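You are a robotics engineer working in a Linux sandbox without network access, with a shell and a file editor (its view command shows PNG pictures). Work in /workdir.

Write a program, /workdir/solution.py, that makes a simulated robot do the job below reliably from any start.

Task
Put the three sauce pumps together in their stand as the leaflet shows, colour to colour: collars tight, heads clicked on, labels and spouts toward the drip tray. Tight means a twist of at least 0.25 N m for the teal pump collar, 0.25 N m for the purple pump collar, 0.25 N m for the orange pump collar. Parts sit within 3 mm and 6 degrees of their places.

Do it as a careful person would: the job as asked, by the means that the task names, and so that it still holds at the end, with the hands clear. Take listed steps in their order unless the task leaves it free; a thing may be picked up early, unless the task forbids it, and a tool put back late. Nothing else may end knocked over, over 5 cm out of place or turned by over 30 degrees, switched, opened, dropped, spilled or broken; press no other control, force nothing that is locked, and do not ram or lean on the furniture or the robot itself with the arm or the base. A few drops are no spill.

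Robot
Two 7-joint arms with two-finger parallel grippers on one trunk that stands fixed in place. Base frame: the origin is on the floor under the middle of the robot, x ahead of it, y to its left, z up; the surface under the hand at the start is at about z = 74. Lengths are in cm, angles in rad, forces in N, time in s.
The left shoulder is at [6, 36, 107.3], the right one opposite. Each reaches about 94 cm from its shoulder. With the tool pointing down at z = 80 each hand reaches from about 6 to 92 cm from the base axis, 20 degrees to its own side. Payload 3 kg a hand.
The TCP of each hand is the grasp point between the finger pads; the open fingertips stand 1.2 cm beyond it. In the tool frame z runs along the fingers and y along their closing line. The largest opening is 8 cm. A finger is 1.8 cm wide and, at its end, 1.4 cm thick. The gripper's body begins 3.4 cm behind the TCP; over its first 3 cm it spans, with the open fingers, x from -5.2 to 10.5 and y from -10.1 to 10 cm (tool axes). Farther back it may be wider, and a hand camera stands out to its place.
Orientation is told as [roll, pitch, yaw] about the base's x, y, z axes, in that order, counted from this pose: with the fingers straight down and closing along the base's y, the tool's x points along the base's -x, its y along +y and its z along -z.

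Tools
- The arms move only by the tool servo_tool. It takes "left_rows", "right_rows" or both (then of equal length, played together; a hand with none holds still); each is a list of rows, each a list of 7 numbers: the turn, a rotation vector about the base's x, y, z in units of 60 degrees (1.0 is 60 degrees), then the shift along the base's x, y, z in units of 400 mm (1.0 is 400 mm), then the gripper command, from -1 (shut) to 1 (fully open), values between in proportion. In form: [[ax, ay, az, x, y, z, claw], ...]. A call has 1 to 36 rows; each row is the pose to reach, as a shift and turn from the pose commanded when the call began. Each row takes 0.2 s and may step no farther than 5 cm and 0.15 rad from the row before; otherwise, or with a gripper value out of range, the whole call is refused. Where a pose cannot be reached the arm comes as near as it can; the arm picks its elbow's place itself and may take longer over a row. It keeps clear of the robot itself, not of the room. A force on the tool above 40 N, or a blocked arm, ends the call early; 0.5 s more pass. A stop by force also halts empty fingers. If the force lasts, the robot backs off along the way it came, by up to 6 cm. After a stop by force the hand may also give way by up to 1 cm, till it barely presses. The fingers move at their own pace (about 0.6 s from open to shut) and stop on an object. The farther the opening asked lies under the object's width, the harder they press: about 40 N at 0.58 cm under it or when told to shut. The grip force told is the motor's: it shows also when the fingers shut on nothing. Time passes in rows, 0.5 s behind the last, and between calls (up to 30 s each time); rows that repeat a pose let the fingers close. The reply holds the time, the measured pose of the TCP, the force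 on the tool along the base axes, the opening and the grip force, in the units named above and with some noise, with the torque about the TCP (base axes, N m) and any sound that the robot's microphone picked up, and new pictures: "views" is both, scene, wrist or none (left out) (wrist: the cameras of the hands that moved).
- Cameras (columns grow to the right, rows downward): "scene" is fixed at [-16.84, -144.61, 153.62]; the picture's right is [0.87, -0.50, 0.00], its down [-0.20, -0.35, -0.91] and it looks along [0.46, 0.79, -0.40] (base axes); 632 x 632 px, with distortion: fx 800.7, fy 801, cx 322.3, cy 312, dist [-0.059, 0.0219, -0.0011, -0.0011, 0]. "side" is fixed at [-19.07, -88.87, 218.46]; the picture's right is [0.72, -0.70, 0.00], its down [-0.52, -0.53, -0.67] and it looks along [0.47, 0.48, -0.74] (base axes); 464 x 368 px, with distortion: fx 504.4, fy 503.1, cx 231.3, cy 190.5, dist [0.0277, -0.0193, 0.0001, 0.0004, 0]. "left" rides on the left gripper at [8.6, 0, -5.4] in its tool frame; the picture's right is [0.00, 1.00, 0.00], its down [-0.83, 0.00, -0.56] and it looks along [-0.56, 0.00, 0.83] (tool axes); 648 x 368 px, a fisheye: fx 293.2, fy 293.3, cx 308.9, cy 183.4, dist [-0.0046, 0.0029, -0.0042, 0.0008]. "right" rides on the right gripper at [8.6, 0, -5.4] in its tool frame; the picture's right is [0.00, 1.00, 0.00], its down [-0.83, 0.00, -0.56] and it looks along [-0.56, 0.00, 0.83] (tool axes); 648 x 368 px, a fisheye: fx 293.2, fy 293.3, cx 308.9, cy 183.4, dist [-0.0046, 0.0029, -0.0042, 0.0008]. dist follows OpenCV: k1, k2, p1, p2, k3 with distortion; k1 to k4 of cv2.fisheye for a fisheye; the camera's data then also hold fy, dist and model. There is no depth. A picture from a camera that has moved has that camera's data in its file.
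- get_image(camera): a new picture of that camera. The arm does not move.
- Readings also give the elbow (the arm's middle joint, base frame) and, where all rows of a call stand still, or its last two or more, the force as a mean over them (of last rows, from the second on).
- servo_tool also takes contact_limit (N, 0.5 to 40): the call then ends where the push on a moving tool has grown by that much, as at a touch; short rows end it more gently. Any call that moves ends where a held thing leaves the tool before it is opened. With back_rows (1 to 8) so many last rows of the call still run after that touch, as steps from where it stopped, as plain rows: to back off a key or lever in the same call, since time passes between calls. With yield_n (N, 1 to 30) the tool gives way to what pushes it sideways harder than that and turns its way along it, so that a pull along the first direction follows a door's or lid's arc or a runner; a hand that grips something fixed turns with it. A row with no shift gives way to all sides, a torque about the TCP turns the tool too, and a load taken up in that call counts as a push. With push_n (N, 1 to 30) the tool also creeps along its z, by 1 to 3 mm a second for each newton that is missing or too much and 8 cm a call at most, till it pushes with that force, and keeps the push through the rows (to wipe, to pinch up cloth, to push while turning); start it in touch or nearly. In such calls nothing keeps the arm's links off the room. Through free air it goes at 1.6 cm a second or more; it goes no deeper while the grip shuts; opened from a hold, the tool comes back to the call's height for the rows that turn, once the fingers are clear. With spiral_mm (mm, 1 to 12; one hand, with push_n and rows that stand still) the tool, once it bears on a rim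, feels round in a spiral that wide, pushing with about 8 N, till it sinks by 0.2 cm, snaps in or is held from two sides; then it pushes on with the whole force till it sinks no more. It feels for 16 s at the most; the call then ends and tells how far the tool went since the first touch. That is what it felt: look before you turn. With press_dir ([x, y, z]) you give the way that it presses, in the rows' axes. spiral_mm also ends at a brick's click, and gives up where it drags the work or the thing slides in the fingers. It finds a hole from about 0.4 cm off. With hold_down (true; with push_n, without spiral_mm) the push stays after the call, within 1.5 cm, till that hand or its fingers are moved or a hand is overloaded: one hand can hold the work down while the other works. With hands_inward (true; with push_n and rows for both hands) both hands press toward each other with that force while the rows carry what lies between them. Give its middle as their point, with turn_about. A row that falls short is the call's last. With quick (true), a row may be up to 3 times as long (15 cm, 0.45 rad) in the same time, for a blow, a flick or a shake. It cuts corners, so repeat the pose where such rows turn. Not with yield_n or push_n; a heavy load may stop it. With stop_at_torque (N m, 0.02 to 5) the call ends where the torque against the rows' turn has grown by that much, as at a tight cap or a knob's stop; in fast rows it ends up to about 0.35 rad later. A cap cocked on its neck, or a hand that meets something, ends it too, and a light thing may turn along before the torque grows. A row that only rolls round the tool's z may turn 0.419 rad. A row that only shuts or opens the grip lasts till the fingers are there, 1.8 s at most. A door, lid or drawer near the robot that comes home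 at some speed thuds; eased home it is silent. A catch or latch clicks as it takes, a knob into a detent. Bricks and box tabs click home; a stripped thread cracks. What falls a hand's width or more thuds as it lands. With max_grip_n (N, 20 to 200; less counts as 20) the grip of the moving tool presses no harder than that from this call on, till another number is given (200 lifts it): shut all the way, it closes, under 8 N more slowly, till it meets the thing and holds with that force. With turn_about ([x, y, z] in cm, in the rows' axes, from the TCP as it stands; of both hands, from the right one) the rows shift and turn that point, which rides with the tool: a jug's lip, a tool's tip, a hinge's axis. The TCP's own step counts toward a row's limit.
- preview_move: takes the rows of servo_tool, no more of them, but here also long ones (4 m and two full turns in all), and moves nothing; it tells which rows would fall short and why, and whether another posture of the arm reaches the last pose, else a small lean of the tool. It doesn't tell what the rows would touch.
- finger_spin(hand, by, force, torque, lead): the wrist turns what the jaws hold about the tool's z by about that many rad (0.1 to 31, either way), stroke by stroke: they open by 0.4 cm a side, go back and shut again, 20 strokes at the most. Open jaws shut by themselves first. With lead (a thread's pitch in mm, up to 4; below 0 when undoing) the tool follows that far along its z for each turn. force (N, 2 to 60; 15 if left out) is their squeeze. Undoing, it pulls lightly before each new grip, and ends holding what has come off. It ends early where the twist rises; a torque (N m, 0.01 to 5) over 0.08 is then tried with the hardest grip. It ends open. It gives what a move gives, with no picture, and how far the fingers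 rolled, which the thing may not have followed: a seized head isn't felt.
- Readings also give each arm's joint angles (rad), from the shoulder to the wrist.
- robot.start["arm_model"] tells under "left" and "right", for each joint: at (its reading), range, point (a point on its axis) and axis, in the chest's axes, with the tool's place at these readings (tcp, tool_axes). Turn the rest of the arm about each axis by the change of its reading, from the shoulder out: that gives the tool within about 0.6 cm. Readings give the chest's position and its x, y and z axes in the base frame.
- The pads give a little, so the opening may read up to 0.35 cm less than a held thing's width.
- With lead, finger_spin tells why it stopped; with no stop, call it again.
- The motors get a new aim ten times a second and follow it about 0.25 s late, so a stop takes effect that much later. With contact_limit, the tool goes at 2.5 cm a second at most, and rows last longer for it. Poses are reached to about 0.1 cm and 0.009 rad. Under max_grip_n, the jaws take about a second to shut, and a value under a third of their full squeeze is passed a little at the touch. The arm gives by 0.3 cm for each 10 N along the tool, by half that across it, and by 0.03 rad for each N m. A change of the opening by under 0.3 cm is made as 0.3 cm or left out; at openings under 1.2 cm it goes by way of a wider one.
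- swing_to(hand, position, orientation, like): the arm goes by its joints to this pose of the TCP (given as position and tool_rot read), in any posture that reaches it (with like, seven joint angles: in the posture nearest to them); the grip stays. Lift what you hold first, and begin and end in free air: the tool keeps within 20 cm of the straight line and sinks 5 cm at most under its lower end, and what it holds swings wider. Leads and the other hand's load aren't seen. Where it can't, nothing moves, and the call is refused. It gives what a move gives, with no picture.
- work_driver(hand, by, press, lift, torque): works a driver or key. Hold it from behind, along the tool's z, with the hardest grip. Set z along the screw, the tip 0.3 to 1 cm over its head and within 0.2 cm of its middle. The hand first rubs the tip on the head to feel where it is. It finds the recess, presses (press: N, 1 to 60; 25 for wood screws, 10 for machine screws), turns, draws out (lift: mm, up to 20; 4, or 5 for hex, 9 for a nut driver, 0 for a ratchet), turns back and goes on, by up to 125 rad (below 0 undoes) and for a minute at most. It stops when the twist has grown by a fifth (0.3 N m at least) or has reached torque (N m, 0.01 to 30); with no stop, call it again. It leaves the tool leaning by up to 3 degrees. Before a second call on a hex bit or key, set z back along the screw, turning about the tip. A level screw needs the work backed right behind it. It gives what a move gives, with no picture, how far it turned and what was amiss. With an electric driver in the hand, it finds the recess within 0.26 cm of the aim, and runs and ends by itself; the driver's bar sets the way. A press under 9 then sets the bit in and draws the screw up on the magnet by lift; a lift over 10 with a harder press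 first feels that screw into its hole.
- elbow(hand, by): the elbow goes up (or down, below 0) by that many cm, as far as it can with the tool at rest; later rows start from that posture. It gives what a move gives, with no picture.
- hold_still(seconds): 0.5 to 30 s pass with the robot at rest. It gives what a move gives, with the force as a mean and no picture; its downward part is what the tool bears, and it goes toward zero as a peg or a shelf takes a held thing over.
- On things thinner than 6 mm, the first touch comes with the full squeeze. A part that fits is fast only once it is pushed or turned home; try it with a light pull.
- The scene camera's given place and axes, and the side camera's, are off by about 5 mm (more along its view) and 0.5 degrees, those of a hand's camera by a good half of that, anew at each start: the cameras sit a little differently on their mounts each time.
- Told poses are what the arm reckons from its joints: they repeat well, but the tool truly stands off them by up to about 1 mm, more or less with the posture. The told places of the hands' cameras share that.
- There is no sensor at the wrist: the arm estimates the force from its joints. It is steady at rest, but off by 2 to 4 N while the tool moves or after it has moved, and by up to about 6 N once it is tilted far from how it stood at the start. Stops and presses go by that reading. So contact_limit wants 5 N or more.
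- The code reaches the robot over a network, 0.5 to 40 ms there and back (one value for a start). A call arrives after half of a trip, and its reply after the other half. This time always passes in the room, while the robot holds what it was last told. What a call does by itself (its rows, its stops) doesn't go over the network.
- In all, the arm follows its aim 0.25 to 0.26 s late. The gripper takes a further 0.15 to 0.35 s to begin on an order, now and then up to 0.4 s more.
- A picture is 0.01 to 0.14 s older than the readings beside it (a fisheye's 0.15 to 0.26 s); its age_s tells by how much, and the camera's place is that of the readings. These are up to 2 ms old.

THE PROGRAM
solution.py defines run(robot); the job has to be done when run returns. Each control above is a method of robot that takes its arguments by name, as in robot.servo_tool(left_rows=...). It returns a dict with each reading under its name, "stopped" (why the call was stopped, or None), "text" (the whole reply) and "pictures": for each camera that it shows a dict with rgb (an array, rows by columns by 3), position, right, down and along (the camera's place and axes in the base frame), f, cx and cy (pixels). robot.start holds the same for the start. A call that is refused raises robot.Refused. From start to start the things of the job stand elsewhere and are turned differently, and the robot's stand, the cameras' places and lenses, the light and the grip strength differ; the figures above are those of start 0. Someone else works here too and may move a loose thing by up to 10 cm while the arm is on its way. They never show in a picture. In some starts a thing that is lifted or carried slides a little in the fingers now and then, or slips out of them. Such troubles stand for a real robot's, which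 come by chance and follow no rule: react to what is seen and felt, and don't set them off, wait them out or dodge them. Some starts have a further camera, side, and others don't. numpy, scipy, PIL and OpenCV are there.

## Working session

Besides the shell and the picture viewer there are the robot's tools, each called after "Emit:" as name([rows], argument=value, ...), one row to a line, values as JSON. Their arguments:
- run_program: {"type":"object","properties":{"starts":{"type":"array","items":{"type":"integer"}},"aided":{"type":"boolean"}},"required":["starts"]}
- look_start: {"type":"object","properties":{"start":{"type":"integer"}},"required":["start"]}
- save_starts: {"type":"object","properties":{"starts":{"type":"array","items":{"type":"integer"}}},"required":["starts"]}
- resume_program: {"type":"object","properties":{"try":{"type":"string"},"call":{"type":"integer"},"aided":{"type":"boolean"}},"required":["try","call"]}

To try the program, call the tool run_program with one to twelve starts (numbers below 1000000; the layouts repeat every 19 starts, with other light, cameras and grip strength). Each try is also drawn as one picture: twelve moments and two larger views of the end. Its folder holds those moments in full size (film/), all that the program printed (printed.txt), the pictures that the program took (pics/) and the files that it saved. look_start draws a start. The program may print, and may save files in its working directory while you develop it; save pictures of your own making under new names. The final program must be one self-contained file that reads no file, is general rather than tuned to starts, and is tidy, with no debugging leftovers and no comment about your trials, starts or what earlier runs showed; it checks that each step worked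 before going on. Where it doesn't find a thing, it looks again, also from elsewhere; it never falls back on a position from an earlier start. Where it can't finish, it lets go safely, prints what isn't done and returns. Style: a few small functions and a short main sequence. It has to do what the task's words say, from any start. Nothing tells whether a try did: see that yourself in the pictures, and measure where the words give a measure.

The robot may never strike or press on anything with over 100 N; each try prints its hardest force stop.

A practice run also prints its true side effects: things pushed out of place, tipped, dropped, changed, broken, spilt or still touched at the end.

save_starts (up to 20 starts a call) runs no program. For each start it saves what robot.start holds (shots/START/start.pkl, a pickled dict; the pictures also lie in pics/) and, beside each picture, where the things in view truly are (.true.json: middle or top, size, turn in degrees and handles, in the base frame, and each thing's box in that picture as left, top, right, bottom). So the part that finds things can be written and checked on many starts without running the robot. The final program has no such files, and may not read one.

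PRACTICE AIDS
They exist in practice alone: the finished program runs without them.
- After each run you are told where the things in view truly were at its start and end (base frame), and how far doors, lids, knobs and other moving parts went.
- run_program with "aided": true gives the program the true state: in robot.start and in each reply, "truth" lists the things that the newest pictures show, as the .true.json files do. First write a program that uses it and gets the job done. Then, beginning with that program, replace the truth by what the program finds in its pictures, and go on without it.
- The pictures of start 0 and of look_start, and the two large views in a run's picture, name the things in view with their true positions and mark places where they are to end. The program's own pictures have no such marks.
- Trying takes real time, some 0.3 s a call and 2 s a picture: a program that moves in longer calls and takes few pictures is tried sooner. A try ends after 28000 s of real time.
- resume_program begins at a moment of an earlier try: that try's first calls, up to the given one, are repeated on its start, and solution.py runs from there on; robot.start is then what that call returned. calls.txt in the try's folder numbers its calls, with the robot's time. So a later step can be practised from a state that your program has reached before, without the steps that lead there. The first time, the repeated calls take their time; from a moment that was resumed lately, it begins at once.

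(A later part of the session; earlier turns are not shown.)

```bash
cd /workdir && cat src/d_arm.py src/f_plan.py
```

```text
# ---------------------------------------------------------------- arms

class Trouble(Exception):
    """A step did not go as planned."""


def skin(pieces, step):
    """Points all over the faces of convex pieces."""
    weights = np.array([(u, v, 40 - u - v) for u in range(41) for v in range(41 - u)]) / 40
    points = np.concatenate([weights @ face for piece in pieces for face in piece[ConvexHull(piece).simplices]])
    points = np.r_[np.concatenate(pieces), points]
    return points[np.unique(np.rint(points / step), axis=0, return_index=True)[1]]


FINGER_SKIN = skin(FINGER, .5)
BODY_SKIN = np.r_[skin(PALM, .8), skin(WRIST, 1.6)]
KNUCKLE_SKIN = skin([carry(turn('x', 90), rod(-11, 11, 6.2))], 1.2)


def hand_skin(opening):
    finger = FINGER_SKIN + [0, opening / 2, 0]
    return np.r_[finger, finger * [1, -1, 1], BODY_SKIN]


def clearance(points, things, most=2.0, floor=TABLE):
    """How far the points keep from the table and from these things, counted up to `most`."""
    least = min(most, points[:, 2].min() - floor)
    for thing in things:
        local = carry(inverse(thing.pose), points)
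        near = local[((local > thing.solid.low - least) & (local < thing.solid.high + least)).all(1)]
        if len(near):
            least = min(least, thing.solid.distance(near).min())
        if least <= 0:
            break
    return least


class Load:
    """A part in a hand."""

    def __init__(self, part, grasp, hold, width):
        self.part, self.grasp, self.width = part, grasp, width
        self.hold = hold                # its pose in the tool's axes
        self.origin = part.pose         # where it was taken from


class Arm:
    def __init__(self, robot, name):
        self.robot, self.name, self.side = robot, name, 1 if name == 'left' else -1
        self.shoulder = np.array([6, 36 * self.side, 107.3])
        self.home = shift(45, 48 * self.side, 105) @ tool()
        self.mount = np.eye(4)          # the camera's true seat, from its told one
        self.stand = None               # the stand's pose as this arm reckons it
        self.opening = 8.0              # the opening asked of the fingers
        self.lead = 3.0                 # how far it has to back off along its fingers before it goes up
        self.missed = []                # poses that the arm has failed to get to
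        self.load = None
        self.read(robot.start)

    def read(self, reply):
        roll, pitch, yaw = np.degrees(reply[self.name + '_tool_rot'])
        self.pose = shift(*reply[self.name + '_position']) @ turn('zyx', yaw, pitch, roll) @ tool()
        self.width = reply[self.name + '_gripper_width']
        self.force = np.array(reply[self.name + '_ft_force'])
        self.swivel = reply[self.name + '_joint angles'][2]
        return reply

    def look(self):
        return View(self.robot.get_image(camera=self.name)['pictures'][self.name], self)

    def split(self, pose):
        """The tool's swing away from straight down, its yaw within the wrist's range, and the middle of that range."""
        up = -pose[:3, 2]
        swing = unit(np.array([-up[1], up[0], 0])) * np.arccos(np.clip(up[2], -1, 1))
        out = pose[:3, 3] + WRIST_BACK * up - self.shoulder
        middle = np.degrees(np.arctan2(out[1], out[0])) - 45 * self.side
        return swing, (heading(spin(-swing) @ pose @ tool()) - middle + 180) % 360 - 180 + middle, middle

    def spare(self, pose):
        """How many cm of reach the arm has left at this pose; below 0 it doesn't get there."""
        out = carry(pose, [0, 0, -WRIST_BACK]) - self.shoulder
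        along = out @ pose[:3, 2]
        _, yaw, middle = self.split(pose)
        bent_back = np.r_[unit(out[:2]), .55] @ pose[:3, 2]
        stretch = np.hypot(along, np.sqrt(out @ out - along ** 2) - KNUCKLE)
        return min(71 - stretch, (152 - abs(yaw - middle)) / 5, 60 * (.56 - bent_back))

    def knuckle(self, pose):
        """Points on the wrist's joint, which juts out toward the robot, and hangs low when the fingers point away."""
        back, along = carry(pose, [0, 0, -WRIST_BACK]), pose[:3, 2]
        inward = (self.shoulder - back) * [1, 1, 0]
        middle = back + KNUCKLE * unit(inward - (inward @ along) * along)
        return carry(shift(*middle) @ turn('z', np.degrees(np.arctan2(inward[1], inward[0]))), KNUCKLE_SKIN)

    def line(self, start, goal, step):
        """The poses from start to goal, one for each row."""
        (swing0, yaw0, _), (swing1, yaw1, _) = self.split(start), self.split(goal)
        way = goal[:3, 3] - start[:3, 3]
        angle = np.radians(abs(yaw1 - yaw0)) + np.linalg.norm(swing1 - swing0)
        count = int(max(np.linalg.norm(way) / step, angle / min(.12, step / 12))) + 1
        return [shift(*start[:3, 3] + t * way) @ spin(swing0 + t * (swing1 - swing0)) @ tool(yaw0 + t * (yaw1 - yaw0))
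                for t in np.arange(1, count + 1) / count]

    def call(self, control, **arguments):
        """Use one of the robot's controls, and see that the load is still there afterwards."""
        try:
            reply = self.read(getattr(self.robot, control)(**arguments))
        except self.robot.Refused as refusal:
            raise Trouble(f'{self.name} arm: {refusal}') from None
        stopped = reply['stopped'] or ''
        if self.load and (self.width < self.load.width / 2 or 'left the tool' in stopped):
            lost, self.load = self.load, None
            lost.part.pose = self.pose @ lost.hold
            raise Trouble(f'the {lost.part} slipped out of the fingers')
        if 'blocked' in stopped:
            self.missed.append(self.pose)
            raise Trouble(f'the {self.name} arm was blocked')
        return reply

    def servo(self, poses, **options):
        rows = [[*rotvec(pose @ inverse(self.pose)) / np.radians(60), *(pose - self.pose)[:3, 3] / 40, self.opening / 4 - 1]
                for pose in poses]
        return self.call('servo_tool', **{self.name + '_rows': rows}, views='none', **options)

    def follow(self, poses, **options):
        """Go through the poses in as many calls as it takes; tell what stopped the arm, if anything did."""
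        while poses:
            turns = [np.linalg.norm(rotvec(pose @ inverse(self.pose))) > 2.8 for pose in poses[:36]]
            count = turns.index(True) if any(turns) else len(turns)
            stopped = self.servo(poses[:count], **options)['stopped']
            if stopped:
                return stopped
            miss = offset(self.pose, poses[count - 1])
            if not options and (np.linalg.norm(miss[:3]) > .3 or np.linalg.norm(miss[3:]) > .02):
                self.servo(self.line(self.pose, poses[count - 1], 2) + [poses[count - 1]] * 2)
                miss = offset(self.pose, poses[count - 1])
                if np.linalg.norm(miss[:3]) > .5 or np.linalg.norm(miss[3:]) > .035:
                    self.missed.append(poses[count - 1])
                    raise Trouble(f'the {self.name} arm fell short')
            poses = poses[count:]

    def move(self, *goals, step=4.0):
        """Go through free air by straight lines, and come to rest."""
        poses = [self.pose]
        for goal in goals:
            poses += self.line(poses[-1], goal, step)
        stopped = self.follow(poses[1:] + poses[-1:] * 2)
        if stopped:
            raise Trouble(f'{self.name} arm: {stopped}')

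    def feel(self, goal, limit, beyond=0.0, step=.3):
        """Go straight to the goal, or that far below it, till something pushes back; tell the height left."""
        self.follow(self.line(self.pose, shift(z=-beyond) @ goal, step), contact_limit=limit)
        log('   feel', round(self.pose[2, 3] - goal[2, 3], 2), self.force)
        return self.pose[2, 3] - goal[2, 3]

    def lifted(self, pose):
        """The pose, raised as far as the hand and its load need to pass over everything."""
        points = hand_skin(self.opening if self.load is None else self.width)
        if self.load:
            points = np.r_[points, carry(self.load.hold, self.load.part.solid.corners)]
        return shift(z=max(0, CRUISE - carry(pose, points)[:, 2].min())) @ pose

    def travel(self, goal):
        """Go up, across and down."""
        across = [self.lifted(pose) for pose in [self.pose] + self.line(self.pose, goal, 3.2)]
        if np.hypot(*(goal - self.pose)[:2, 3]) < 1 and np.linalg.norm(offset(self.pose, goal)[3:]) < .15:
            across = []
        self.move(*across, goal)

    def grip(self, opening, force=200):
        self.opening = min(opening, 8.0)
        self.servo([self.pose], max_grip_n=force)


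# ---------------------------------------------------------------- planning

Grasp = namedtuple('Grasp', 'pose width opening cost lead', defaults=[3.0])
Plan = namedtuple('Plan', 'cost arm grasp goal')


def pinch(tip, yaw, pitch, aside=0.0):
    """The tool over a thing's axis, or that far to the camera's side of it, with the fingertips at that height."""
    height = tip + 1.2 * np.cos(np.radians(pitch)) + .9 * np.sin(np.radians(abs(pitch)))
    return turn('z', yaw) @ shift(-aside, 0, height) @ tool(0, pitch)


def edgewise(height, radius, width):
    """Grasps that pinch a disc by its two faces, with the TCP that far from its axis."""
    return [Grasp(turn('z', roll) @ shift(radius, 0, height) @ turn('yz', -90, side), width, width + 1.4, 3, 7.0)
            for roll in range(0, 360, 10) for side in (90, -90)]


def leaning(pitch):
    """The cost and lead of a grasp with that pitch; the steep ones reach in under the rack."""
    return (3.5, 7.0) if pitch < -47 else (abs(pitch) / 25, 3.0)


FASTENING = {   # square on, as turning and pressing want it
    'collar': [Grasp(pinch(1.2, yaw, 0), 3.9, 5.2, 0) for yaw in range(0, 360, 15)],
    'head': [Grasp(pinch(1.2, yaw, 0), 2.55, 4.0, 0) for yaw in (0, 180)]}
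GRASPS = {
    'tray': [Grasp(turn('z', wall) @ shift(-2.3, y) @ pinch(.68, yaw, 0), .3, 2.4, abs(y))
             for wall in (0, 180) for y in (0, 2, -2, 4, -4) for yaw in (90, -90)],
    'bottle': [Grasp(shift(z=7.9) @ tool(yaw, pitch), 5.2, 6.6, abs(pitch) / 40 + (yaw != 0) * .3)
               for yaw in range(0, 360, 90) for pitch in (0, 10, -10, 20, -20, 30, -30, 45, -45, 55, -55, 65, -65)],
    'tube': [Grasp(pinch(.45, yaw, pitch), 1.3, 3.0, abs(pitch) / 30)
             for yaw in range(0, 360, 15) for pitch in (0, 10, 20, 30, -20, 45, -45)],
    'collar': FASTENING['collar'] + [
        Grasp(pinch(tip, yaw, pitch, aside), 3.9, 5.2, .6 + abs(aside) + (tip > 1) + leaning(pitch)[0], leaning(pitch)[1])
        for yaw in range(0, 360, 15)
        for tip, pitch, aside in (*itertools.product([.8], (12, 20, 28), (0, .4)), (1.35, 0, 0), (1.1, -58, -.9), (.8, -54, -.9),
                                  *itertools.product([.8], (45, -15, -30, -45, -48, -54), [0]))],
    'head': [Grasp(pinch(tip, back + side * yaw, pitch, aside * (1 if back else -1)), 2.55, 4.0,
                   yaw / 60 + 3 * aside + (tip > 1.2) + leaning(pitch)[0], leaning(pitch)[1])
             for back in (0, 180) for yaw, aside in ((0, 0), (15, 0), (30, 0), (45, .25), (62, .75)) for side in (1, -1)
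             for pitch, tip in ((0, 1.2), *itertools.product((12, 22, -15, -30, -48, -55), [1]),
                                (0, 1.4), (14, 1.35), (-14, 1.35))]}
FALLEN = {      # for parts that lie on their side or their top; a head is taken by its stem, clear of its wider top
    'bottle': [Grasp(shift(z=height) @ tool(yaw, side * pitch), 5.2, 6.6, 0) for yaw in range(0, 360, 90) for side in (1, -1)
               for height, pitch in ((7.9, 35), (7.9, 45), (7.9, 55), (7, 65), (6, 78), (5.4, 90), (3, 90), (4, 115))],
    'tube': [Grasp(pinch(.45, yaw, pitch, .4 * np.sign(pitch)), 1.3, 3.0, 0)
             for yaw in range(0, 360, 15) for pitch in (40, -40, 55, -55, 70, -70, 85, -85)] + [
        Grasp(shift(z=height) @ tool(yaw, side * pitch) @ shift(z=-back), width, width + 1.3, 2.5, 5.0)
        for height, width, back in ((3.1, .78, .7), (-1.6, 1.7, .5), (-5, .6, .8), (-7.7, .6, .88))
        for yaw in range(0, 360, 10) for side in (1, -1) for pitch in (45, 65, 90, 115, 135)] + edgewise(.1, 2.13, .2),
    'collar': [Grasp(shift(z=1) @ tool(yaw, side * pitch) @ shift(z=-.5), 3.9, 5.2, 0)
               for yaw in range(0, 360, 15) for side in (1, -1) for pitch in (45, 65, 90, 115, 135)] + [
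        grasp._replace(pose=OVER @ grasp.pose) for grasp in GRASPS['collar']] + edgewise(1, 1.5, 2),
    'head': [Grasp(turn('z', roll) @ shift(z=height) @ turn('x', side * swing) @ tool(yaw) @ shift(z=-.65), 1.74, 3.0, cost,
                   7.0 if swing == 140 else 3.0)
             for swing, height, cost in ((90, .15, 0), (79, -.07, .3), (69, -.3, 1.1), (120, 0, 1), (140, .1, 2), (180, .4, 0))
             for side in (1, -1) for roll in (0, 11, -11) for yaw in (90, -90)] + [
        grasp._replace(pose=shift(z=1.3) @ turn('y', skew) @ grasp.pose, cost=3 + abs(skew) / 15)
        for skew in (0, 22, -22) for radius in (.3, .65) for grasp in edgewise(0, radius, 2.6)]}
LEANS = {       # from upright, at which a part can be put on the table, and its rolls about its own axis
    'tray': ((0,), (0, 180)), 'bottle': ((0, 90), range(0, 360, 90)), 'tube': ((83,), range(0, 360, 15)),
    'collar': ((0, 97, 180), range(0, 360, 15)), 'head': ((0, 90, 180), (90, 270))}


def grasps_for(part):
    return (FALLEN if part.toppled and part.kind in FALLEN else GRASPS)[part.kind]


def effort(arm, part, place, grasp, obstacles):
    """How awkward it is for the hand to get at the part in that place, and away; infinite where it can't."""
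    pose = place @ grasp.pose
    spare = min(arm.spare(pose), arm.spare(shift(z=max(CRUISE + 6 - pose[2, 3], 6)) @ pose))
    if spare < 0 or pose[2, 2] > .05:
        return np.inf
    hand = hand_skin(grasp.opening)
    points = np.concatenate([carry(backed(pose, way, grasp.lead), hand) for way in np.arange(0, grasp.lead + 6.1, 1.5)])
    if clearance(points, [Thing(part.kind, pose=place)], .05) < 0 and part.kind != 'tray':
        return np.inf
    if pose[2, 2] > -.99:
        lifts = (1.5, 3, 4.5, 6, 9) if grasp.lead == 3 or place is not part.pose else ()
        points = np.concatenate([points, arm.knuckle(pose)] + [carry(shift(z=z) @ pose, hand) for z in lifts])
    floor = min(TABLE + BOARD, carry(place, part.solid.corners)[:, 2].min())
    boards = [Thing('board', pose=thing.pose) for thing in obstacles if thing.kind == 'rack']
    room = clearance(points, [thing for thing in obstacles if np.hypot(*(thing.middle - pose[:3, 3])[:2]) < 45])
    room = min(room, carry(pose, BODY_SKIN)[:, 2].min() - floor)
    if room < .1 or points[:, 2].min() < floor or clearance(points, boards, .05) < 0:
        return np.inf
    swing, yaw, middle = arm.split(pose)
    missed = sum(1 + 2 * (np.linalg.norm(offset(pose, other)[3:]) < .35)
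                 for other in arm.missed if np.hypot(*(pose - other)[:2, 3]) < 7)
    return 1.5 * missed + .6 / room + 4 / (spare + 1) + ((yaw - middle - 25 * arm.side) / 130) ** 2 + 2 * swing @ swing


def plan(scene, part, goals, grasps):
    """The easiest way to take the part where it lies and to set it down at one of the goals, or None."""
    plans, obstacles = [], scene.known(part)
    for arm in scene.arms:
        efforts = {}
        for grasp in grasps:
            taking = grasp.cost + effort(arm, part, part.pose, grasp, obstacles)
            for goal in goals if taking < np.inf else ():
                key = ((goal @ grasp.pose).round(2) + 0).tobytes()
                if key not in efforts:
                    efforts[key] = effort(arm, part, goal, grasp, obstacles)
                plans.append(Plan(taking + efforts[key], arm, grasp, goal))
    return min((option for option in plans if option.cost < np.inf), key=first, default=None)


def plan_seating(scene, part):
    """A toppled head may go on facing any way, and is turned afterwards."""
    headings = range(0, 360, 15 if part.kind == 'head' and part.toppled else SYMMETRY[part.kind])
    return plan(scene, part, [scene.seat(part) @ turn('z', yaw) for yaw in headings], grasps_for(part))


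def plan_fastening(scene, part):
    return plan(scene, part, [part.pose if part.kind == 'collar' else scene.seat(part)], FASTENING[part.kind])


def grounded(part, pose):
    """The pose, shifted so that the part rests on the origin."""
    corners = carry(pose, part.solid.corners)
    return shift(*-(corners.min(0) + corners.max(0))[:2] / 2, -corners[:, 2].min()) @ pose


def bare_spot(scene, part):
    """A place on the table in front of the stand, away from the other things."""
    spots = [scene.stand.pose @ shift(x, y) for x in (-19, -24) for y in (0, -4, 4, -9, 9)]
    return max(spots, key=lambda spot: clearance(carry(spot, [[0, 0, 1]]), scene.known(part), 11, -np.inf))


def plan_staging(scene, part):
    """Put the part on the bare table: upright if it can be, or else with its top toward the robot."""
    (leans, rolls), headings = LEANS[part.kind], (0,) if part.kind == 'tray' else range(-75, 76, 30)
    spot, best = bare_spot(scene, part), None
    for lean in (lean for lean in leans if lean < tilt(part.pose) + (-45 if part.staged else 45)):
        if not best or best.cost > 7.5:
            goals = [spot @ grounded(part, turn('zyz', yaw, -lean, roll)) for yaw in headings for roll in rolls]
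            way = plan(scene, part, goals, grasps_for(part))
            best = way if way and (not best or way.cost < best.cost - 3) else best
    return best


def easiest_grasp(scene, part, obstacles):
    return min((Plan(grasp.cost + effort(arm, part, part.pose, grasp, obstacles), arm, grasp, None)
                for arm in scene.arms for grasp in grasps_for(part)), key=first)


def blockers(scene, part):
    """The loose parts that stand in the way of the grasp which would be the easiest without them."""
    loose = [other for other in scene.parts if other is not part and other.views and not (other.seated or scene.perched(other))]
    way = easiest_grasp(scene, part, [thing for thing in scene.known(part) if thing not in loose])
    return [other for other in loose if way.cost < np.inf and effort(way.arm, part, part.pose, way.grasp, [other]) == np.inf]


def hemmed_in(scene, part):
    """Whether the hands could hardly get at a loose collar or head once the bottles stand in the stand."""
    later = [Thing(kind, colour, scene.seat(Thing(kind, colour))) for kind in ('bottle', 'tube') for colour in COLOURS]
    return easiest_grasp(scene, part, later + [t for t in scene.known(part) if t.kind not in ('bottle', 'tube')]).cost > 4
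```

```bash
cd /workdir && cat src/g_steps.py; cat tmp/under.py; cat tmp/mask.py; cat dev/resume.py; cat tmp/state.py
```

```text
# ---------------------------------------------------------------- handling

def confirm(part, view):
    """Refit a loose part with one more picture, which has to show it about where it was."""
    looks, was = part.looks(), part.pose
    fresh = fit(looks, was, [view], spread([1, 1, .02], [.1, .1, 10]), pivot=shift(*part.middle))
    old, new = (support(looks, pose, [view]) for pose in (was, fresh))
    moved = np.linalg.norm(carry(fresh @ inverse(was), part.middle) - part.middle)
    log('   confirm', np.round([old, new], 2), round(moved, 2))
    if max(old, new) < FOUND[part.kind] * .65 or moved > .6 and new > old + .15:
        part.views = []
        raise Trouble(f'the {part} is not where it was')
    if len(part.views) > 2 and moved > .25 and new > old + .25:     # nudged since the older pictures
        part.pose, part.views = fresh, []
    part.views = part.views[-7:] + [view]
    if part.kind in REST and was[2, 3] > TABLE + 8:                 # held by its pump
        pose = fit(looks, part.pose, part.views, spread([.3, .3, .06], [1, 1, 6]), (5, 3, 2, 2))
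    else:
        pose = refine(part, part.pose, part.views, reaches=(5, 3, 2, 2))[1]
    is_round = SYMMETRY[part.kind] < 90                             # its turn can't be seen, so the planned one stays
    part.pose = pose @ turn('z', -heading(inverse(was) @ pose)) if is_round else pose
    log('   refit', err(part))


def take(scene, arm, part, grasp):
    """Close in on the part, looking twice on the way, and grip it."""
    scene.use(arm).opening, lead = grasp.opening, grasp.lead
    tips = carry(backed(part.pose @ grasp.pose, lead, lead), np.concatenate(fingers(grasp.opening)))[:, 2].min()
    over = lead + max(0, carry(part.pose, part.solid.corners)[:, 2].max() + 1.6 - tips)
    for way in (over + 7, over):
        arm.travel(backed(part.pose @ grasp.pose, way, lead))
        view = arm.look()
        if scene.rack.pose is not None and part.middle[2] < TABLE + 4:
            view.mask(scene.rack.pose, RACK_BAR)
        confirm(part, view)
    goal, part.views, arm.lead = part.pose @ grasp.pose, [], lead
    arm.move(backed(goal, over, lead))
    for aim in [goal] if goal[2, 2] < -.99 else [backed(goal, lead, lead), goal]:
        if arm.feel(aim, 8, step=.45) > .35:
            arm.missed.append(goal)
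            raise Trouble(f'the fingers met something over the {part}')
    arm.grip(0, 20 if part.kind == 'tube' else 45)
    log('   grip', arm.width, arm.force)
    if not max(grasp.width - .5, .08) < arm.width < grasp.width + .35:
        raise Trouble(f'the fingers missed the {part}')
    unsquared = offset(np.eye(4), inverse(arm.pose) @ part.pose @ grasp.pose) * [1, 0, 1, 0, 1, 0]
    arm.load = Load(part, grasp, nudged(np.eye(4), unsquared) @ inverse(grasp.pose), arm.width)
    if lead > 3:                    # out from under the rack, where it could not be put back from above
        arm.load.origin = shift(*bare_spot(scene, part)[:3, 3]) @ grounded(part, part.pose)
        arm.move(backed(arm.pose, lead, lead), step=1.5)


def sight_load(arm, view):
    """Measure how the part sits in the hand, where it may have slid or swung."""
    load, kind, looks = arm.load, arm.load.part.kind, arm.load.part.looks()
    doubt = spread([.06, .04, .3], [.5, .5 if kind == 'tube' else 4, 6 if kind == 'head' else .5])
    slides = [shift(z=z) @ turn('y', pitch) for z in (0, .5, 1.1) for pitch in ((0,) if kind == 'tube' else (0, 8, -8))]
    slides += [turn('z', yaw) for yaw in (9, -9) if kind == 'head']
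    found = []
    for index, slide in enumerate(slides):
        pose = fit(looks, arm.pose @ slide @ load.hold, [view], doubt, (10, 8, 5, 4, 3), arm.pose, bleed=2)
        found.append((support(looks, pose, [view]) - .12 * (index > 0), inverse(arm.pose) @ pose))
    score, hold = max(found, key=first)
    moved = np.linalg.norm(carry(hold, load.part.solid.corners) - carry(load.hold, load.part.solid.corners), axis=1).max()
    log('   in hand', round(found[0][0], 2), round(score, 2), round(moved, 2), offset(np.eye(4), hold @ inverse(load.hold)) * [1, 1, 1, 57, 57, 57], 'was', err(load.part, arm.pose @ load.hold), 'now', err(load.part, arm.pose @ hold))
    if score > FOUND[kind] * .6:
        load.hold = hold if moved > .4 else nudged(load.hold, offset(load.hold, hold) / 2)


def sight_swing(scene, arm):
    """Measure how far a held tube has swung between the fingers, by where its tip shows against the bare table."""
    load = arm.load
    arm.travel(shift(*(bare_spot(scene, load.part) - arm.pose @ load.hold)[:3, 3] + [0, 0, 13]) @ arm.pose)
    view = arm.look()
    probes = box([-.1, 0, .1], [0], np.r_[np.linspace(-4, -8.6, 8), np.linspace(-9, -10, 8)]).reshape(3, 16, 3)

    def shown(hold):
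        values = view.sample('pale', carry(arm.pose @ hold, probes))[0]
        return values[:, :8].mean() - values[:, 8:].mean()
    hold = max((shift(z=.45) @ turn('y', swing) @ shift(z=-.45) @ load.hold for swing in range(-30, 31)), key=shown)
    log('   swing', round(shown(hold), 2), 'was', err(load.part, arm.pose @ load.hold), 'now', err(load.part, arm.pose @ hold))
    if shown(hold) > .5:
        load.hold = hold


def sight_seat(scene, part, view):
    """Where the part has to go, as this picture shows it."""
    stand = scene.sight_stand([view])
    seat = scene.seat(part, stand)
    if part.kind in REST:
        under = scene.part('tube' if part.kind == 'collar' else 'collar', part.colour)
        pose = fit(under.looks(), scene.seat(under, stand), [view], spread([.15, .15, .03], .1), (5, 3, 2, 2))
        log('   under', round(support(under.looks(), pose, [view]), 2), err(under, pose))
        seat[:2, 3] = pose[:2, 3]
    return seat


def withdraw(arm):
    """Open the fingers a little, and draw the hand away."""
    load, arm.load = arm.load, None
    if load:
        load.part.pose = arm.pose @ load.hold
    arm.grip(load.grasp.opening if load else arm.opening or max(arm.width + 1.3, 2.4))
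    arm.move(backed(arm.pose, arm.lead, arm.lead), arm.lifted(backed(arm.pose, arm.lead + 3, arm.lead)), step=2.5)


def let_go(arm):
    """Leave the part, and see where it has come to rest."""
    part = arm.load.part
    withdraw(arm)
    view = arm.look()
    pose = fit(part.looks(), part.pose, [view], spread([.2, .2, .1], [1.5, 1.5, 6]))
    score = support(part.looks(), pose, [view])
    log('   let go', round(score, 2), offset(part.pose, pose) * [1, 1, 1, 57, 57, 57], err(part, pose))
    if score > FOUND[part.kind] * .8:
        part.pose, part.views = pose, [view]


def put_down(arm, place):
    load = arm.load
    height = 3 + (ENTRY['tube'] if load.part.kind == 'tube' else 0)
    arm.travel(shift(z=height) @ place @ inverse(load.hold))
    sight_load(arm, arm.look())
    arm.move(shift(z=height - 1.5) @ place @ inverse(load.hold))
    if arm.feel(place @ inverse(load.hold), 7, 1.0) > .9:
        arm.move(shift(z=2) @ arm.pose)
        raise Trouble(f'something is in the way under the {load.part}')
    let_go(arm)


def insert(scene, arm, twist):
    """Bring the held part over its seat and lower it in; if it catches, push, and then feel round for the hole."""
    load, part = arm.load, arm.load.part
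    entry, rest, snug = ENTRY[part.kind], REST.get(part.kind, 0), SNUG[part.kind]
    enough = snug + .2 if part.kind == 'collar' else snug           # its thread draws a collar down the rest
    for ahead in (0, .25, -.25):
        if ahead and part.kind == 'tube':
            sight_swing(scene, arm)
        arm.travel(shift(z=entry + 1.6) @ scene.seat(part, arm.stand) @ twist @ inverse(load.hold))
        view = arm.look()
        sight_load(arm, view)
        goal = shift(z=rest) @ sight_seat(scene, part, view) @ twist @ inverse(load.hold)
        goal[:2, 3] += ahead * goal[:2, 2]          # in a tilted hand, the part's place along the fingers is least sure
        arm.move(shift(z=entry + .7 - rest) @ goal)
        gap = arm.feel(goal, 7, .7)
        for least, means in ((snug, {}), (enough, {'spiral_mm': 4})):
            if least < gap < 5.6:
                arm.servo([arm.pose] * 10, push_n=9, press_dir=[0, 0, -1], **means)
                gap = arm.feel(shift(z=goal[2, 3] - arm.pose[2, 3]) @ arm.pose, 7, .4)
        if gap <= enough:
            return
        arm.move(shift(z=entry + 1.6 - rest - gap) @ arm.pose, step=1.5)
    raise Trouble(f'the {part} does not go in')


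def straighten(scene, arm, yaw):
    """Turn a held part that is on its pump, and set the pump upright in its pocket if it leans."""
    now, wanted = arm.load.part.pose, scene.seat(arm.load.part, arm.stand)
    place = wanted if np.hypot(*(now - wanted)[:2, 3]) > .4 else now
    arm.move(shift(*place[:2, 3], now[2, 3]) @ turn('z', yaw) @ inverse(arm.load.hold), step=1)
    arm.feel(arm.pose, 7, .6)


def square(arm):
    """Whether the hand stands on the held collar's axis, as it must for turning it."""
    wanted = inverse(FASTENING['collar'][0].pose)[:3, 3]
    return tilt(arm.pose @ tool()) < 2.5 and (abs(arm.load.hold[:3, 3] - wanted) < [.25, .25, .4]).all()


def pull_up(arm):
    """Turn a collar on with the hardest grip till it has borne the whole twist for some seconds; tell the twist that it bore."""
    _, yaw, middle = arm.split(arm.pose)
    arm.opening = arm.width
    arm.move(arm.pose @ turn('z', min(0, yaw - middle + 40)))       # room for the wrist
    arm.grip(0)
    felt = [0.0]
    while sum(twist > TWIST for twist in felt) < 8 and len(felt) < 45:
        degrees = 2 if felt[-1] < TWIST + .15 else .5               # much more would turn the stand
        felt.append(arm.servo([arm.pose @ turn('z', degrees)] * 2)[arm.name + '_moment'][2])
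    log('   twist', np.array(felt), DEV['reply'][arm.name + '_grip_force'])
    arm.servo([arm.pose @ turn('z', -2.5)] * 2)                     # within the bottle's play in its pocket
    return sorted(felt)[-5]


def tighten(scene, arm):
    """Screw the held collar down till it resists, and pull it tight."""
    load, arm.load = arm.load, None
    stopped = arm.call('finger_spin', hand=arm.name, by=22, force=20, torque=LEAST_TWIST, lead=3.0)['stopped'] or ''
    log('   spin', stopped, arm.pose[:3, 3], round((arm.pose @ load.hold - scene.seat(load.part))[2, 3], 2))
    load.part.fastened = 'torque asked for' in stopped and pull_up(arm) > LEAST_TWIST
    arm.load = Load(load.part, load.grasp, inverse(arm.pose) @ scene.seat(load.part, arm.stand), 0)


def click(arm):
    """Press the held head down till it snaps on, and ease off; fingers under its top stay low, to sink clear as they open."""
    for force in (20,) if arm.load.part.fastened else (20, 30):
        reply = arm.servo([arm.pose] * 14, push_n=force, press_dir=[0, 0, -1])
        log('   click', arm.pose[:3, 3], arm.force, reply['stopped'])
        if 'heard' in reply['text']:
            break
    arm.load.part.fastened = True
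    arm.servo([arm.pose] * 2)
    log('   after', arm.pose[:3, 3], arm.force)
    if arm.force[2] > 6:
        cm_per_newton = .055 if tilt(arm.pose @ tool()) < 60 else .02
        arm.servo([shift(z=cm_per_newton * arm.force[2]) @ arm.pose] * 3)
        log('   eased', arm.pose[:3, 3], arm.force)


def seat(scene, part, way):
    """Take the part to its seat, unless it is on it already, and fasten it if the grasp allows."""
    log('seat', part, way.arm.name, round(way.cost, 1), way.arm.split(part.pose @ way.grasp.pose)[:2], way.arm.split(way.goal @ way.grasp.pose)[:2])
    arm, perched = way.arm, scene.perched(part)
    take(scene, arm, part, way.grasp)
    if not perched:
        part.fastened = False
        insert(scene, arm, inverse(scene.seat(part)) @ way.goal)
    else:
        straighten(scene, arm, heading(way.goal))
    if part.kind == 'collar' and (perched or square(arm)):
        tighten(scene, arm)
    if part.kind == 'head':
        click(arm)
    let_go(arm)


def stage(scene, part, way):
    """Put the part where it is easier to get at."""
    log('stage', part, way.arm.name, round(way.cost, 1), way.arm.split(part.pose @ way.grasp.pose)[:2], way.goal[:3, 3])
    take(scene, way.arm, part, way.grasp)
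    put_down(way.arm, way.goal)
    part.staged = True
    if part.toppled:
        scene.inspect(part, scene.survey(part.middle, 22, (180, 100, -100)))


def make_room(scene, part):
    """Put aside a loose neighbour that keeps the hands from the part."""
    for other in blockers(scene, part):
        way = plan_staging(scene, other)
        if way:
            return stage(scene, other, way)
    part.views = []
    raise Trouble(f'no hand can get at the {part}')


def advance(scene, part):
    """Take the next step with this part."""
    if not part.views:
        return scene.find(part)
    if part.kind == 'bottle' and not part.labelled:
        scene.identify(part)
    if len(part.views) < 3 and not scene.perched(part) and np.hypot(*(part.pose - scene.stand.pose)[:2, 3]) < 11:
        return scene.find(part)
    if scene.perched(part):
        way = plan_fastening(scene, part)
    else:
        way = plan_seating(scene, part) if part.kind != 'bottle' or part.labelled else None
    detour = plan_staging(scene, part) if not way or way.cost > 5.5 and not scene.perched(part) else None
    if way and not (detour and detour.cost < way.cost - 1.5):
        seat(scene, part, way)
    elif detour:
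        stage(scene, part, detour)
    else:
        make_room(scene, part)


def recover(scene):
    """Put back what a hand holds, and draw the hands clear."""
    for arm in scene.arms:
        try:
            if arm.load:
                put_down(arm, arm.load.origin)
        except Trouble as trouble:
            print(trouble)
        try:
            if arm.load or arm.opening == 0 or arm.lifted(arm.pose)[2, 3] > arm.pose[2, 3] + .5:
                withdraw(arm)
        except Trouble as trouble:
            print(trouble)


def attempt(scene, step, *arguments):
    try:
        step(scene, *arguments)
    except (Trouble, np.linalg.LinAlgError) as trouble:
        log('TROUBLE', trouble)
        print(trouble)
        recover(scene)
        return False
    return True


def deliver(scene, part):
    """Go on with a part till it is seen in its place, and fast."""
    troubles = 0
    for _ in range(20):
        part.seated = scene.at_seat(part) and (part.fastened or part.kind not in REST)
        if part.seated or troubles > 5:
            log('DONE' if part.seated else 'GIVEN UP', part, part.pose is not None and err(part))
            return
        troubles += not attempt(scene, advance, part)


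def clear_the_way(scene):
    """Collars and heads that the hands could not get at beside standing bottles are put aside first."""
    for part in scene.every('collar', 'head'):
        way = part.views and hemmed_in(scene, part) and plan_staging(scene, part)
        if way:
            attempt(scene, stage, part, way)


def ready(scene, part):
    """Whether the parts that go under this one are in place."""
    below = list(SEAT_Z)[1:list(SEAT_Z).index(part.kind)]
    return all(any(other.seated and other.colour == part.colour for other in scene.every(kind)) for kind in below)


def precedence(part):
    """Toppled heads go first, as they need the most room; otherwise from right to left."""
    return not (part.kind == 'head' and part.toppled), POCKET_Y.get(part.colour, np.inf)


def assemble(scene):
    for kind in SEAT_Z:
        if kind == 'bottle':
            clear_the_way(scene)
        for part in sorted(scene.every(kind), key=precedence):
            if ready(scene, part):
                deliver(scene, part)


def review(scene):
    """Look the finished stand over, and put right what has not stayed."""
    views = scene.survey(scene.stand.middle + [0, 0, 7], 27, (180, 135, -135))
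    scene.sight_stand(views)
    for part in scene.every('head'):
        if part.seated:
            scene.inspect(part, views)
            deliver(scene, part)


def park(scene):
    for arm in scene.arms:
        arm.travel(arm.home)


def run(robot):
    _note(robot.start)
    scene = Scene(robot)
    if any(attempt(scene, Scene.explore) for _ in range(3)):
        assemble(scene)
        attempt(scene, review)
    attempt(scene, park)
    undone = [str(part) for part in scene.parts if not part.seated]
    print('Not done: ' + ', '.join(undone) if undone else 'All three pumps stand assembled.')
import sys; A=sys.argv[1:]; sys.argv=[sys.argv[0],'[]']
exec(open('/workdir/dev/plantest.py').read())
kind=A[0]
for s in eval(A[1]):
    T=pickle.load(open(f'/workdir/data/truth{s}.pkl','rb')); r=R(); r.start=pickle.load(open(f'/workdir/shots/{s}/start.pkl','rb'))
    sc=Scene(r)
    for b,c in zip(sc.every('bottle'),COLOURS): b.colour=c
    for th in [sc.stand]+sc.parts: th.pose=tp(T,th); th.views=[FV]
    sc.leaflet.pose=sc.stand.pose; sc.place_rack(); part=sc.part(kind,'teal')
    for p in sc.parts:
        if p is not part and not (kind=='collar' and p.kind=='head' and p.colour=='teal'): p.pose=sc.seat(p); p.seated=True
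    if kind=='collar':
        for p in sc.every('head'): p.pose=tp(T,p); p.seated=False
    sc.arms=[sc.right]
    print('layout',s,'rack',sc.rack.pose[:3,3])
    for y in (9,6,3,0,-3,-6,-9):
        row=[]
        for x in (-5,-4,-3,-2,-1,0,1,2,3,4):
            part.pose=sc.rack.pose@shift(x,y,BOARD-RACK_TOP)@turn('z',float(A[2]) if len(A)>2 else 0)
            w=easiest_grasp(sc,part,sc.known(part))
            row.append(f"{w.cost:4.1f}/{tilt(w.grasp.pose@tool()):2.0f}" if w.cost<99 else '   -   ')
        print(f'{y:3d}',*row,flush=True)
exec(open('dev/off.py').read())
POSTS=[box([-1.7,1.7],[s*11,s*12.2],[z,z+3]) for s in (1,-1) for z in (-10,-7,-4)]
for run,rack,c,col,sets in (('041_start188',shift(77.8,-24,85.2),(77.5,-32.5),'purple',(range(76,81),range(81,85),range(85,90))),('032_start162',shift(82.77,-29.1,85.2)@turn('z',2),(83.5,-35.3),'teal',(range(9,14),range(14,18)))):
    for ns in sets:
        out=[]
        for pieces in ([],RACK_BAR,RACK_BAR+POSTS):
            V,arms=loadv('runs/'+run,ns,use_mount=True)
            for v in V: v.mask(rack,pieces)
            t=Thing('collar',col); s,p=search(t,V,[c[0]-20,c[1]-12,TABLE],[c[0]+6,c[1]+14,TABLE+6],[Thing('rack',pose=rack)])
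            out.append(f"{s:.2f} {carry(p,[0,0,1])} t{tilt(p):.0f} up{tilt(right_way_up(p,V)):.0f}")
        print(run,ns,' | '.join(out))

def run(robot):
    """Resume with the state told by hand: STATE = dict(stand=(x,y), rack=(x,y,yaw), seated=[...], loose={name:(x,y,z)})"""
    _note(robot.start)
    scene = Scene(robot)
    scene.stand.pose = scene.leaflet.pose = shift(*STATE['stand'], TABLE)
    scene.rack.pose = shift(*STATE['rack'][:2], TABLE + RACK_TOP) @ turn('z', STATE['rack'][2])
    for b, c in zip(scene.every('bottle'), COLOURS): b.colour = c
    for arm in scene.arms:
        arm.opening = max(arm.width, 1)
        arm.stand = scene.stand.pose
    for p in scene.parts:
        if str(p) not in STATE['loose']:
            p.pose, p.seated, p.labelled, p.fastened = scene.seat(p), True, True, True
        else:
            p.pose = shift(*STATE['loose'][str(p)])
    for arm in scene.arms[:STATE.get('arms', 2)]:
        scene.calibrate(arm)
    for p in scene.parts:
        if not p.seated and str(p) in STATE.get('do', STATE['loose']):
            if not p.views: attempt(scene, Scene.find, p)
    for p in scene.parts:
        if not p.seated and str(p) in STATE.get('do', STATE['loose']):
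            deliver(scene, p)
    attempt(scene, park)
    print([str(p) for p in scene.parts if not p.seated])
STATE = dict(stand=(72, 1), rack=(82.77, -29.1, 2), arms=2,
             loose={'teal collar': (83.5, -35.3, 75.2), 'teal head': (68.5, -20, 75.2), 'purple head': (66.2, -29.7, 75.2), 'orange head': (66.5, -37.5, 75.2)})
```

```bash
cd /workdir && export OMP_NUM_THREADS=1 OPENBLAS_NUM_THREADS=1 && cat dev/off.py | head -60; cat dev/hooks.py; time python tmp/mask.py; grep -n "scan\|near\|TROUBLE" runs/041_start188/log.txt | tail -40
```

```text
import pickle,sys,time,glob
for f in sorted(glob.glob('/workdir/src/[abc]_*.py')): exec(compile(open(f).read(),f,'exec'))
sys.path.insert(0,'/workdir'); from tools import tile
np.set_printoptions(precision=2,suppress=True,linewidth=220)
class FakeArm:
    def __init__(s): s.mount=np.eye(4)
def mkview(p,arm):
    arm.pose=shift(*p['p']); arm.pose[:3,:3]=p['R']; arm.width=p['width']
    v=View(p,arm); v.tag=p.get('tag'); return v
def survey(s):
    P=pickle.load(open(f'/workdir/data/survey{s}.pkl','rb'))
    arms={'left':FakeArm(),'right':FakeArm()}
    T={}
    for p in P:
        for t in p['truth']: T[t['name']]=t
    return [mkview(p,arms[p['hand']]) for p in P],arms,T
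NAMES={'bottle':'{} tasting bottle','collar':'{} pump collar','head':'{} pump head','tube':'{} pump tube','tray':'steel drip tray','stand':'pump stand'}
MID={'bottle':[0,0,5.4],'collar':[0,0,1],'head':[-2.35,0,1.3],'tube':[0,0,-2.4],'tray':[0,0,.8],'stand':[0,0,1.5]}
def true_pose(T,kind,colour=None):
    t=T[NAMES[kind].format(colour)]
    return shift(*t['centre'])@turn('z',t['yaw']+90)@shift(*-np.array(MID[kind])), t['tilt']
def draw(v,items,base=None,scale=2):
    im=v.rgb if base is None else cv2.cvtColor((v.channel(base)*255).astype(np.uint8),cv2.COLOR_GRAY2RGB)
    im=cv2.resize(im,None,fx=scale,fy=scale,interpolation=cv2.INTER_CUBIC)
    for looks,pose in items:
        P,N,d,w=edges(looks,pose,v,3)
        for uv,dd,ww in zip(v.project(P),d,w):
            cv2.circle(im,tuple(((uv+.5)*scale-.5).round().astype(int)),1,(0,255,0) if abs(dd)<1.5 and ww>.25 else (255,0,0),-1)
    return im
def loadv(folder,ns,arms=None,use_mount=False):
    """views saved by the dev hooks"""
    arms=arms or {'left':FakeArm(),'right':FakeArm()}; V=[]
    for n in ns:
        p=pickle.load(open(f'{folder}/v/{n:03d}.pkl','rb')); p['rgb']=cv2.imdecode(p['png'],1)
        v=mkview(p,arms[p['hand']]); v.n=n; v.p=p; v.T={t['name']:t for t in (p['truth'] or [])}; V.append(v)
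        if use_mount: v.arm.mount=p['mount']
    return V,arms


# ---------------------------------------------------------------- DEV HOOKS
import pickle as _pk, time as _time, os as _os
np.set_printoptions(precision=2, suppress=True, linewidth=220)
_LOG = open('log.txt', 'w')
DEV = dict(n=0, truth={}, t=0.0, calls=0)
_view_init = View.__init__
def _init(self, picture, arm):
    _view_init(self, picture, arm)
    DEV['n'] += 1; self.n = DEV['n']
    p = {k: v for k, v in picture.items() if k != 'rgb'}
    p.update(p=arm.pose[:3, 3].copy(), R=arm.pose[:3, :3].copy(), width=arm.width, hand=arm.name, mount=arm.mount.copy(), t=DEV['t'],
             truth=DEV.get('last'), load=str(arm.load.part) if arm.load else None, hold=arm.load.hold if arm.load else None)
    p['png'] = cv2.imencode('.png', np.asarray(picture['rgb']))[1]
    _os.makedirs('v', exist_ok=True)
    _pk.dump(p, open(f'v/{self.n:03d}.pkl', 'wb'))
View.__init__ = _init
def _note(reply):
    if reply.get('truth'):
        DEV['last'] = reply['truth']
        DEV['truth'].update({t['name']: t for t in reply['truth']})
def _look(self):
    reply = self.robot.get_image(camera=self.name); _note(reply); DEV['calls'] += 1
    return View(reply['pictures'][self.name], self)
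Arm.look = _look
_read = Arm.read
def _read2(self, reply):
    _read(self, reply); DEV['reply'] = reply; DEV['t'] = reply['time']; DEV['calls'] += 1
    notes = [l[:200] for l in reply['text'].split('\n') if not l.startswith(('time', 'left_', 'right_', 'chest')) and 'joints allow' not in l and 'stops so far' not in l and 'changed by as much as was asked' not in l]
    if notes or DEV.get('verbose'):
        log(f"      [{self.name} p={self.pose[:3, 3]} w={self.width} F={self.force}]", notes)
    return reply
Arm.read = _read2
NAMES = {'bottle': '{} tasting bottle', 'collar': '{} pump collar', 'head': '{} pump head', 'tube': '{} pump tube', 'tray': 'steel drip tray', 'stand': 'pump stand'}
MID = {'bottle': [0, 0, 5.4], 'collar': [0, 0, 1], 'head': [-2.35, 0, 1.3], 'tube': [0, 0, -2.4], 'tray': [0, 0, .8], 'stand': [0, 0, 1.5]}
def truth_pose(thing):
    t = DEV['truth'].get(NAMES[thing.kind].format(thing.colour))
    if t: return shift(*t['centre']) @ turn('z', t['yaw'] + 90) @ shift(*-np.array(MID[thing.kind]))
def err(thing, pose=None):
    pose = thing.pose if pose is None else pose
    t = DEV['truth'].get(NAMES[thing.kind].format(thing.colour))
    s = f"{carry(pose, MID[thing.kind])} yaw {heading(pose):.1f} tilt {tilt(pose):.1f}"
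    if t:
        per = {'tray': 180, 'head': 360, 'bottle': 360, 'stand': 360}.get(thing.kind)
        dy = (heading(pose) - t['yaw'] - 90 + per / 2) % per - per / 2 if per else 0
        s += f" ERR {carry(pose, MID[thing.kind]) - t['centre']} yaw {dy:.1f} truetilt {t['tilt']}"
    return s
def log(*a):
    print(f"{DEV['t']:6.1f} c{DEV['calls'] - 2} v{DEV['n']}", *a, flush=True, file=_LOG)
041_start188 range(76, 81) 0.36 [ 60.62 -23.58  76.59] t100 up80 | 0.80 [ 77.42 -32.48  76.2 ] t0 up0 | 0.92 [ 77.42 -32.46  76.2 ] t0 up0
041_start188 range(81, 85) 0.41 [ 60.2  -23.7   76.22] t76 up104 | 0.41 [ 60.19 -23.7   76.23] t76 up104 | 0.40 [ 60.18 -23.7   76.23] t76 up76
041_start188 range(85, 90) 0.60 [ 77.41 -32.44  76.2 ] t0 up0 | 0.85 [ 77.41 -32.47  76.2 ] t0 up0 | 0.89 [ 77.42 -32.46  76.2 ] t0 up0
032_start162 range(9, 14) 0.58 [ 83.49 -35.29  76.2 ] t0 up0 | 0.92 [ 83.5  -35.29  76.2 ] t0 up0 | 0.91 [ 83.5  -35.29  76.2 ] t0 up0
032_start162 range(14, 18) 0.54 [ 68.09 -23.09  76.71] t105 up105 | 0.90 [ 83.5 -35.3  76.2] t0 up0 | 0.90 [ 83.5 -35.3  76.2] t0 up0
182: 693.5 c309 v98 scan purple collar 0.45 [66.98  5.88 80.94] yaw 177.0 tilt 115.0 ERR [-10.52  38.38   4.74] yaw 0.0 truetilt 0
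183: 719.4 c319 v102   near purple collar 0.29 [66.36  5.97 80.96] yaw -5.2 tilt 90.1 ERR [-11.14  38.47   4.76] yaw 0.0 truetilt 0
186: 738.2 c330 v107 scan purple collar 0.27 [67.01  6.   81.11] yaw -178.6 tilt 116.3 ERR [-10.49  38.5    4.91] yaw 0.0 truetilt 0
189: 757.4 c341 v112 scan purple collar 0.4 [65.82  6.34 81.57] yaw 57.9 tilt 98.4 ERR [-11.68  38.84   5.37] yaw 0.0 truetilt 0
192: 774.5 c350 v116   near purple collar 0.3 [65.03  6.01 77.2 ] yaw 1.9 tilt 26.1 ERR [-12.47  38.51   1.  ] yaw 0.0 truetilt 0
197: 794.4 c362 v121 scan purple collar 0.1 [64.26 13.17 85.99] yaw -0.3 tilt 1.1 ERR [-13.24  45.67   9.79] yaw 0.0 truetilt 0
198: 794.4 c362 v121 TROUBLE the purple collar is not to be seen
199: 813.3 c372 v126 scan purple collar 0.27 [66.91  6.05 81.23] yaw -2.8 tilt 64.6 ERR [-10.59  38.55   5.03] yaw 0.0 truetilt 0
206: 835.1 c385 v131 scan purple collar 0.12 [64.56 12.69 85.69] yaw -1.9 tilt 2.3 ERR [-12.94  45.19   9.49] yaw 0.0 truetilt 0
207: 861.5 c397 v136 scan purple collar 0.6 [ 77.41 -32.46  76.2 ] yaw 38.8 tilt 0.0 ERR [-0.09  0.04  0.  ] yaw 0.0 truetilt 0
208: 877.5 c405 v140   near purple collar 0.47 [ 77.41 -32.42  76.2 ] yaw 0.5 tilt 0.0 ERR [-0.09  0.08  0.  ] yaw 0.0 truetilt 0
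211: 900.3 c417 v145 scan purple collar 0.38 [65.75  6.6  81.78] yaw 0.8 tilt 4.2 ERR [-11.75  39.1    5.58] yaw 0.0 truetilt 0
214: 917.6 c426 v149   near purple collar 0.27 [65.05  5.84 77.01] yaw 167.3 tilt 30.9 ERR [-12.45  38.34   0.81] yaw 0.0 truetilt 0
219: 942.9 c439 v154 scan purple collar 0.39 [66.79  5.85 81.11] yaw 129.4 tilt 78.8 ERR [-10.71  38.35   4.91] yaw 0.0 truetilt 0
224: 974.1 c452 v158   near purple collar 0.27 [64.92  6.32 78.15] yaw 4.6 tilt 30.7 ERR [-12.58  38.82   1.95] yaw 0.0 truetilt 0
225: 974.1 c452 v158 TROUBLE the purple collar is not to be seen
228: 992.4 c463 v163 scan purple collar 0.27 [66.97  6.1  81.15] yaw -8.7 tilt 63.6 ERR [-10.53  38.6    4.95] yaw 0.0 truetilt 0
229:1011.5 c473 v168 scan purple collar 0.1 [62.42 11.32 85.01] yaw 2.8 tilt 9.2 ERR [-15.08  43.82   8.81] yaw 0.0 truetilt 0
230:1034.2 c484 v173 scan purple collar 0.6 [ 77.4  -32.46  76.2 ] yaw 163.9 tilt 0.0 ERR [-0.1   0.04  0.  ] yaw 0.0 truetilt 0
231:1050.5 c492 v177   near purple collar 0.47 [ 77.41 -32.42  76.2 ] yaw 42.4 tilt 0.0 ERR [-0.09  0.08  0.  ] yaw 0.0 truetilt 0
234:1073.2 c504 v182 scan purple collar 0.37 [66.56  6.27 81.16] yaw 54.4 tilt 100.6 ERR [-10.94  38.77   4.96] yaw 0.0 truetilt 0
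237:1101.6 c517 v187 scan purple collar 0.33 [ 60.41 -23.34  77.9 ] yaw -114.7 tilt 37.6 ERR [-17.09   9.16   1.7 ] yaw 0.0 truetilt 0
238:1101.6 c517 v187 TROUBLE the purple collar is not to be seen
239:1129.7 c529 v192 scan purple collar 0.28 [67.    6.06 81.09] yaw -177.8 tilt 116.9 ERR [-10.5   38.56   4.89] yaw 0.0 truetilt 0
240:1148.8 c539 v197 scan purple collar 0.12 [64.43 12.83 85.72] yaw -0.4 tilt 2.0 ERR [-13.07  45.33   9.52] yaw 0.0 truetilt 0
241:1171.4 c550 v202 scan purple collar 0.6 [ 77.41 -32.45  76.2 ] yaw -155.5 tilt 0.0 ERR [-0.09  0.05  0.  ] yaw 0.0 truetilt 0
242:1187.6 c558 v206   near purple collar 0.47 [ 77.41 -32.43  76.2 ] yaw -34.2 tilt 0.0 ERR [-0.09  0.07  0.  ] yaw 0.0 truetilt 0
243:1209.0 c569 v211 scan purple collar 0.38 [65.78  6.32 81.63] yaw 59.3 tilt 101.1 ERR [-11.72  38.82   5.43] yaw 0.0 truetilt 0
246:1226.7 c578 v215   near purple collar 0.26 [66.44  6.   79.36] yaw 178.6 tilt 86.1 ERR [-11.06  38.5    3.16] yaw 0.0 truetilt 0
251:1252.3 c591 v220 scan purple collar 0.36 [66.89  5.75 81.13] yaw 140.6 tilt 87.1 ERR [-10.61  38.25   4.93] yaw 0.0 truetilt 0
252:1252.3 c591 v220 TROUBLE the purple collar is not to be seen
255:1282.1 c604 v225 scan purple collar 0.27 [66.91  6.01 81.21] yaw -0.8 tilt 64.1 ERR [-10.59  38.51   5.01] yaw 0.0 truetilt 0
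256:1301.4 c614 v230 scan purple collar 0.11 [62.01 13.47 85.64] yaw -131.2 tilt 62.2 ERR [-15.49  45.97   9.44] yaw 0.0 truetilt 0
257:1324.1 c625 v235 scan purple collar 0.6 [ 77.4  -32.46  76.2 ] yaw 163.6 tilt 0.0 ERR [-0.1   0.04  0.  ] yaw 0.0 truetilt 0
258:1340.1 c633 v239   near purple collar 0.47 [ 77.4  -32.44  76.2 ] yaw 1.8 tilt 0.0 ERR [-0.1   0.06  0.  ] yaw 0.0 truetilt 0
259:1361.4 c644 v244 scan purple collar 0.39 [66.36  6.45 81.25] yaw -160.1 tilt 101.7 ERR [-11.14  38.95   5.05] yaw 0.0 truetilt 0
262:1378.9 c653 v248   near purple collar 0.28 [64.94  6.16 77.68] yaw 1.6 tilt 29.3 ERR [-12.56  38.66   1.48] yaw 0.0 truetilt 0
265:1403.9 c665 v253 scan purple collar 0.46 [66.98  5.94 80.94] yaw 178.8 tilt 115.4 ERR [-10.52  38.44   4.74] yaw 0.0 truetilt 0
268:1434.1 c677 v257   near purple collar 0.28 [66.36  6.01 81.03] yaw 0.0 tilt 90.6 ERR [-11.14  38.51   4.83] yaw 0.0 truetilt 0
269:1434.1 c677 v257 TROUBLE the purple collar is not to be seen
real	0m8.022s
user	0m7.923s
sys	0m0.076s
```

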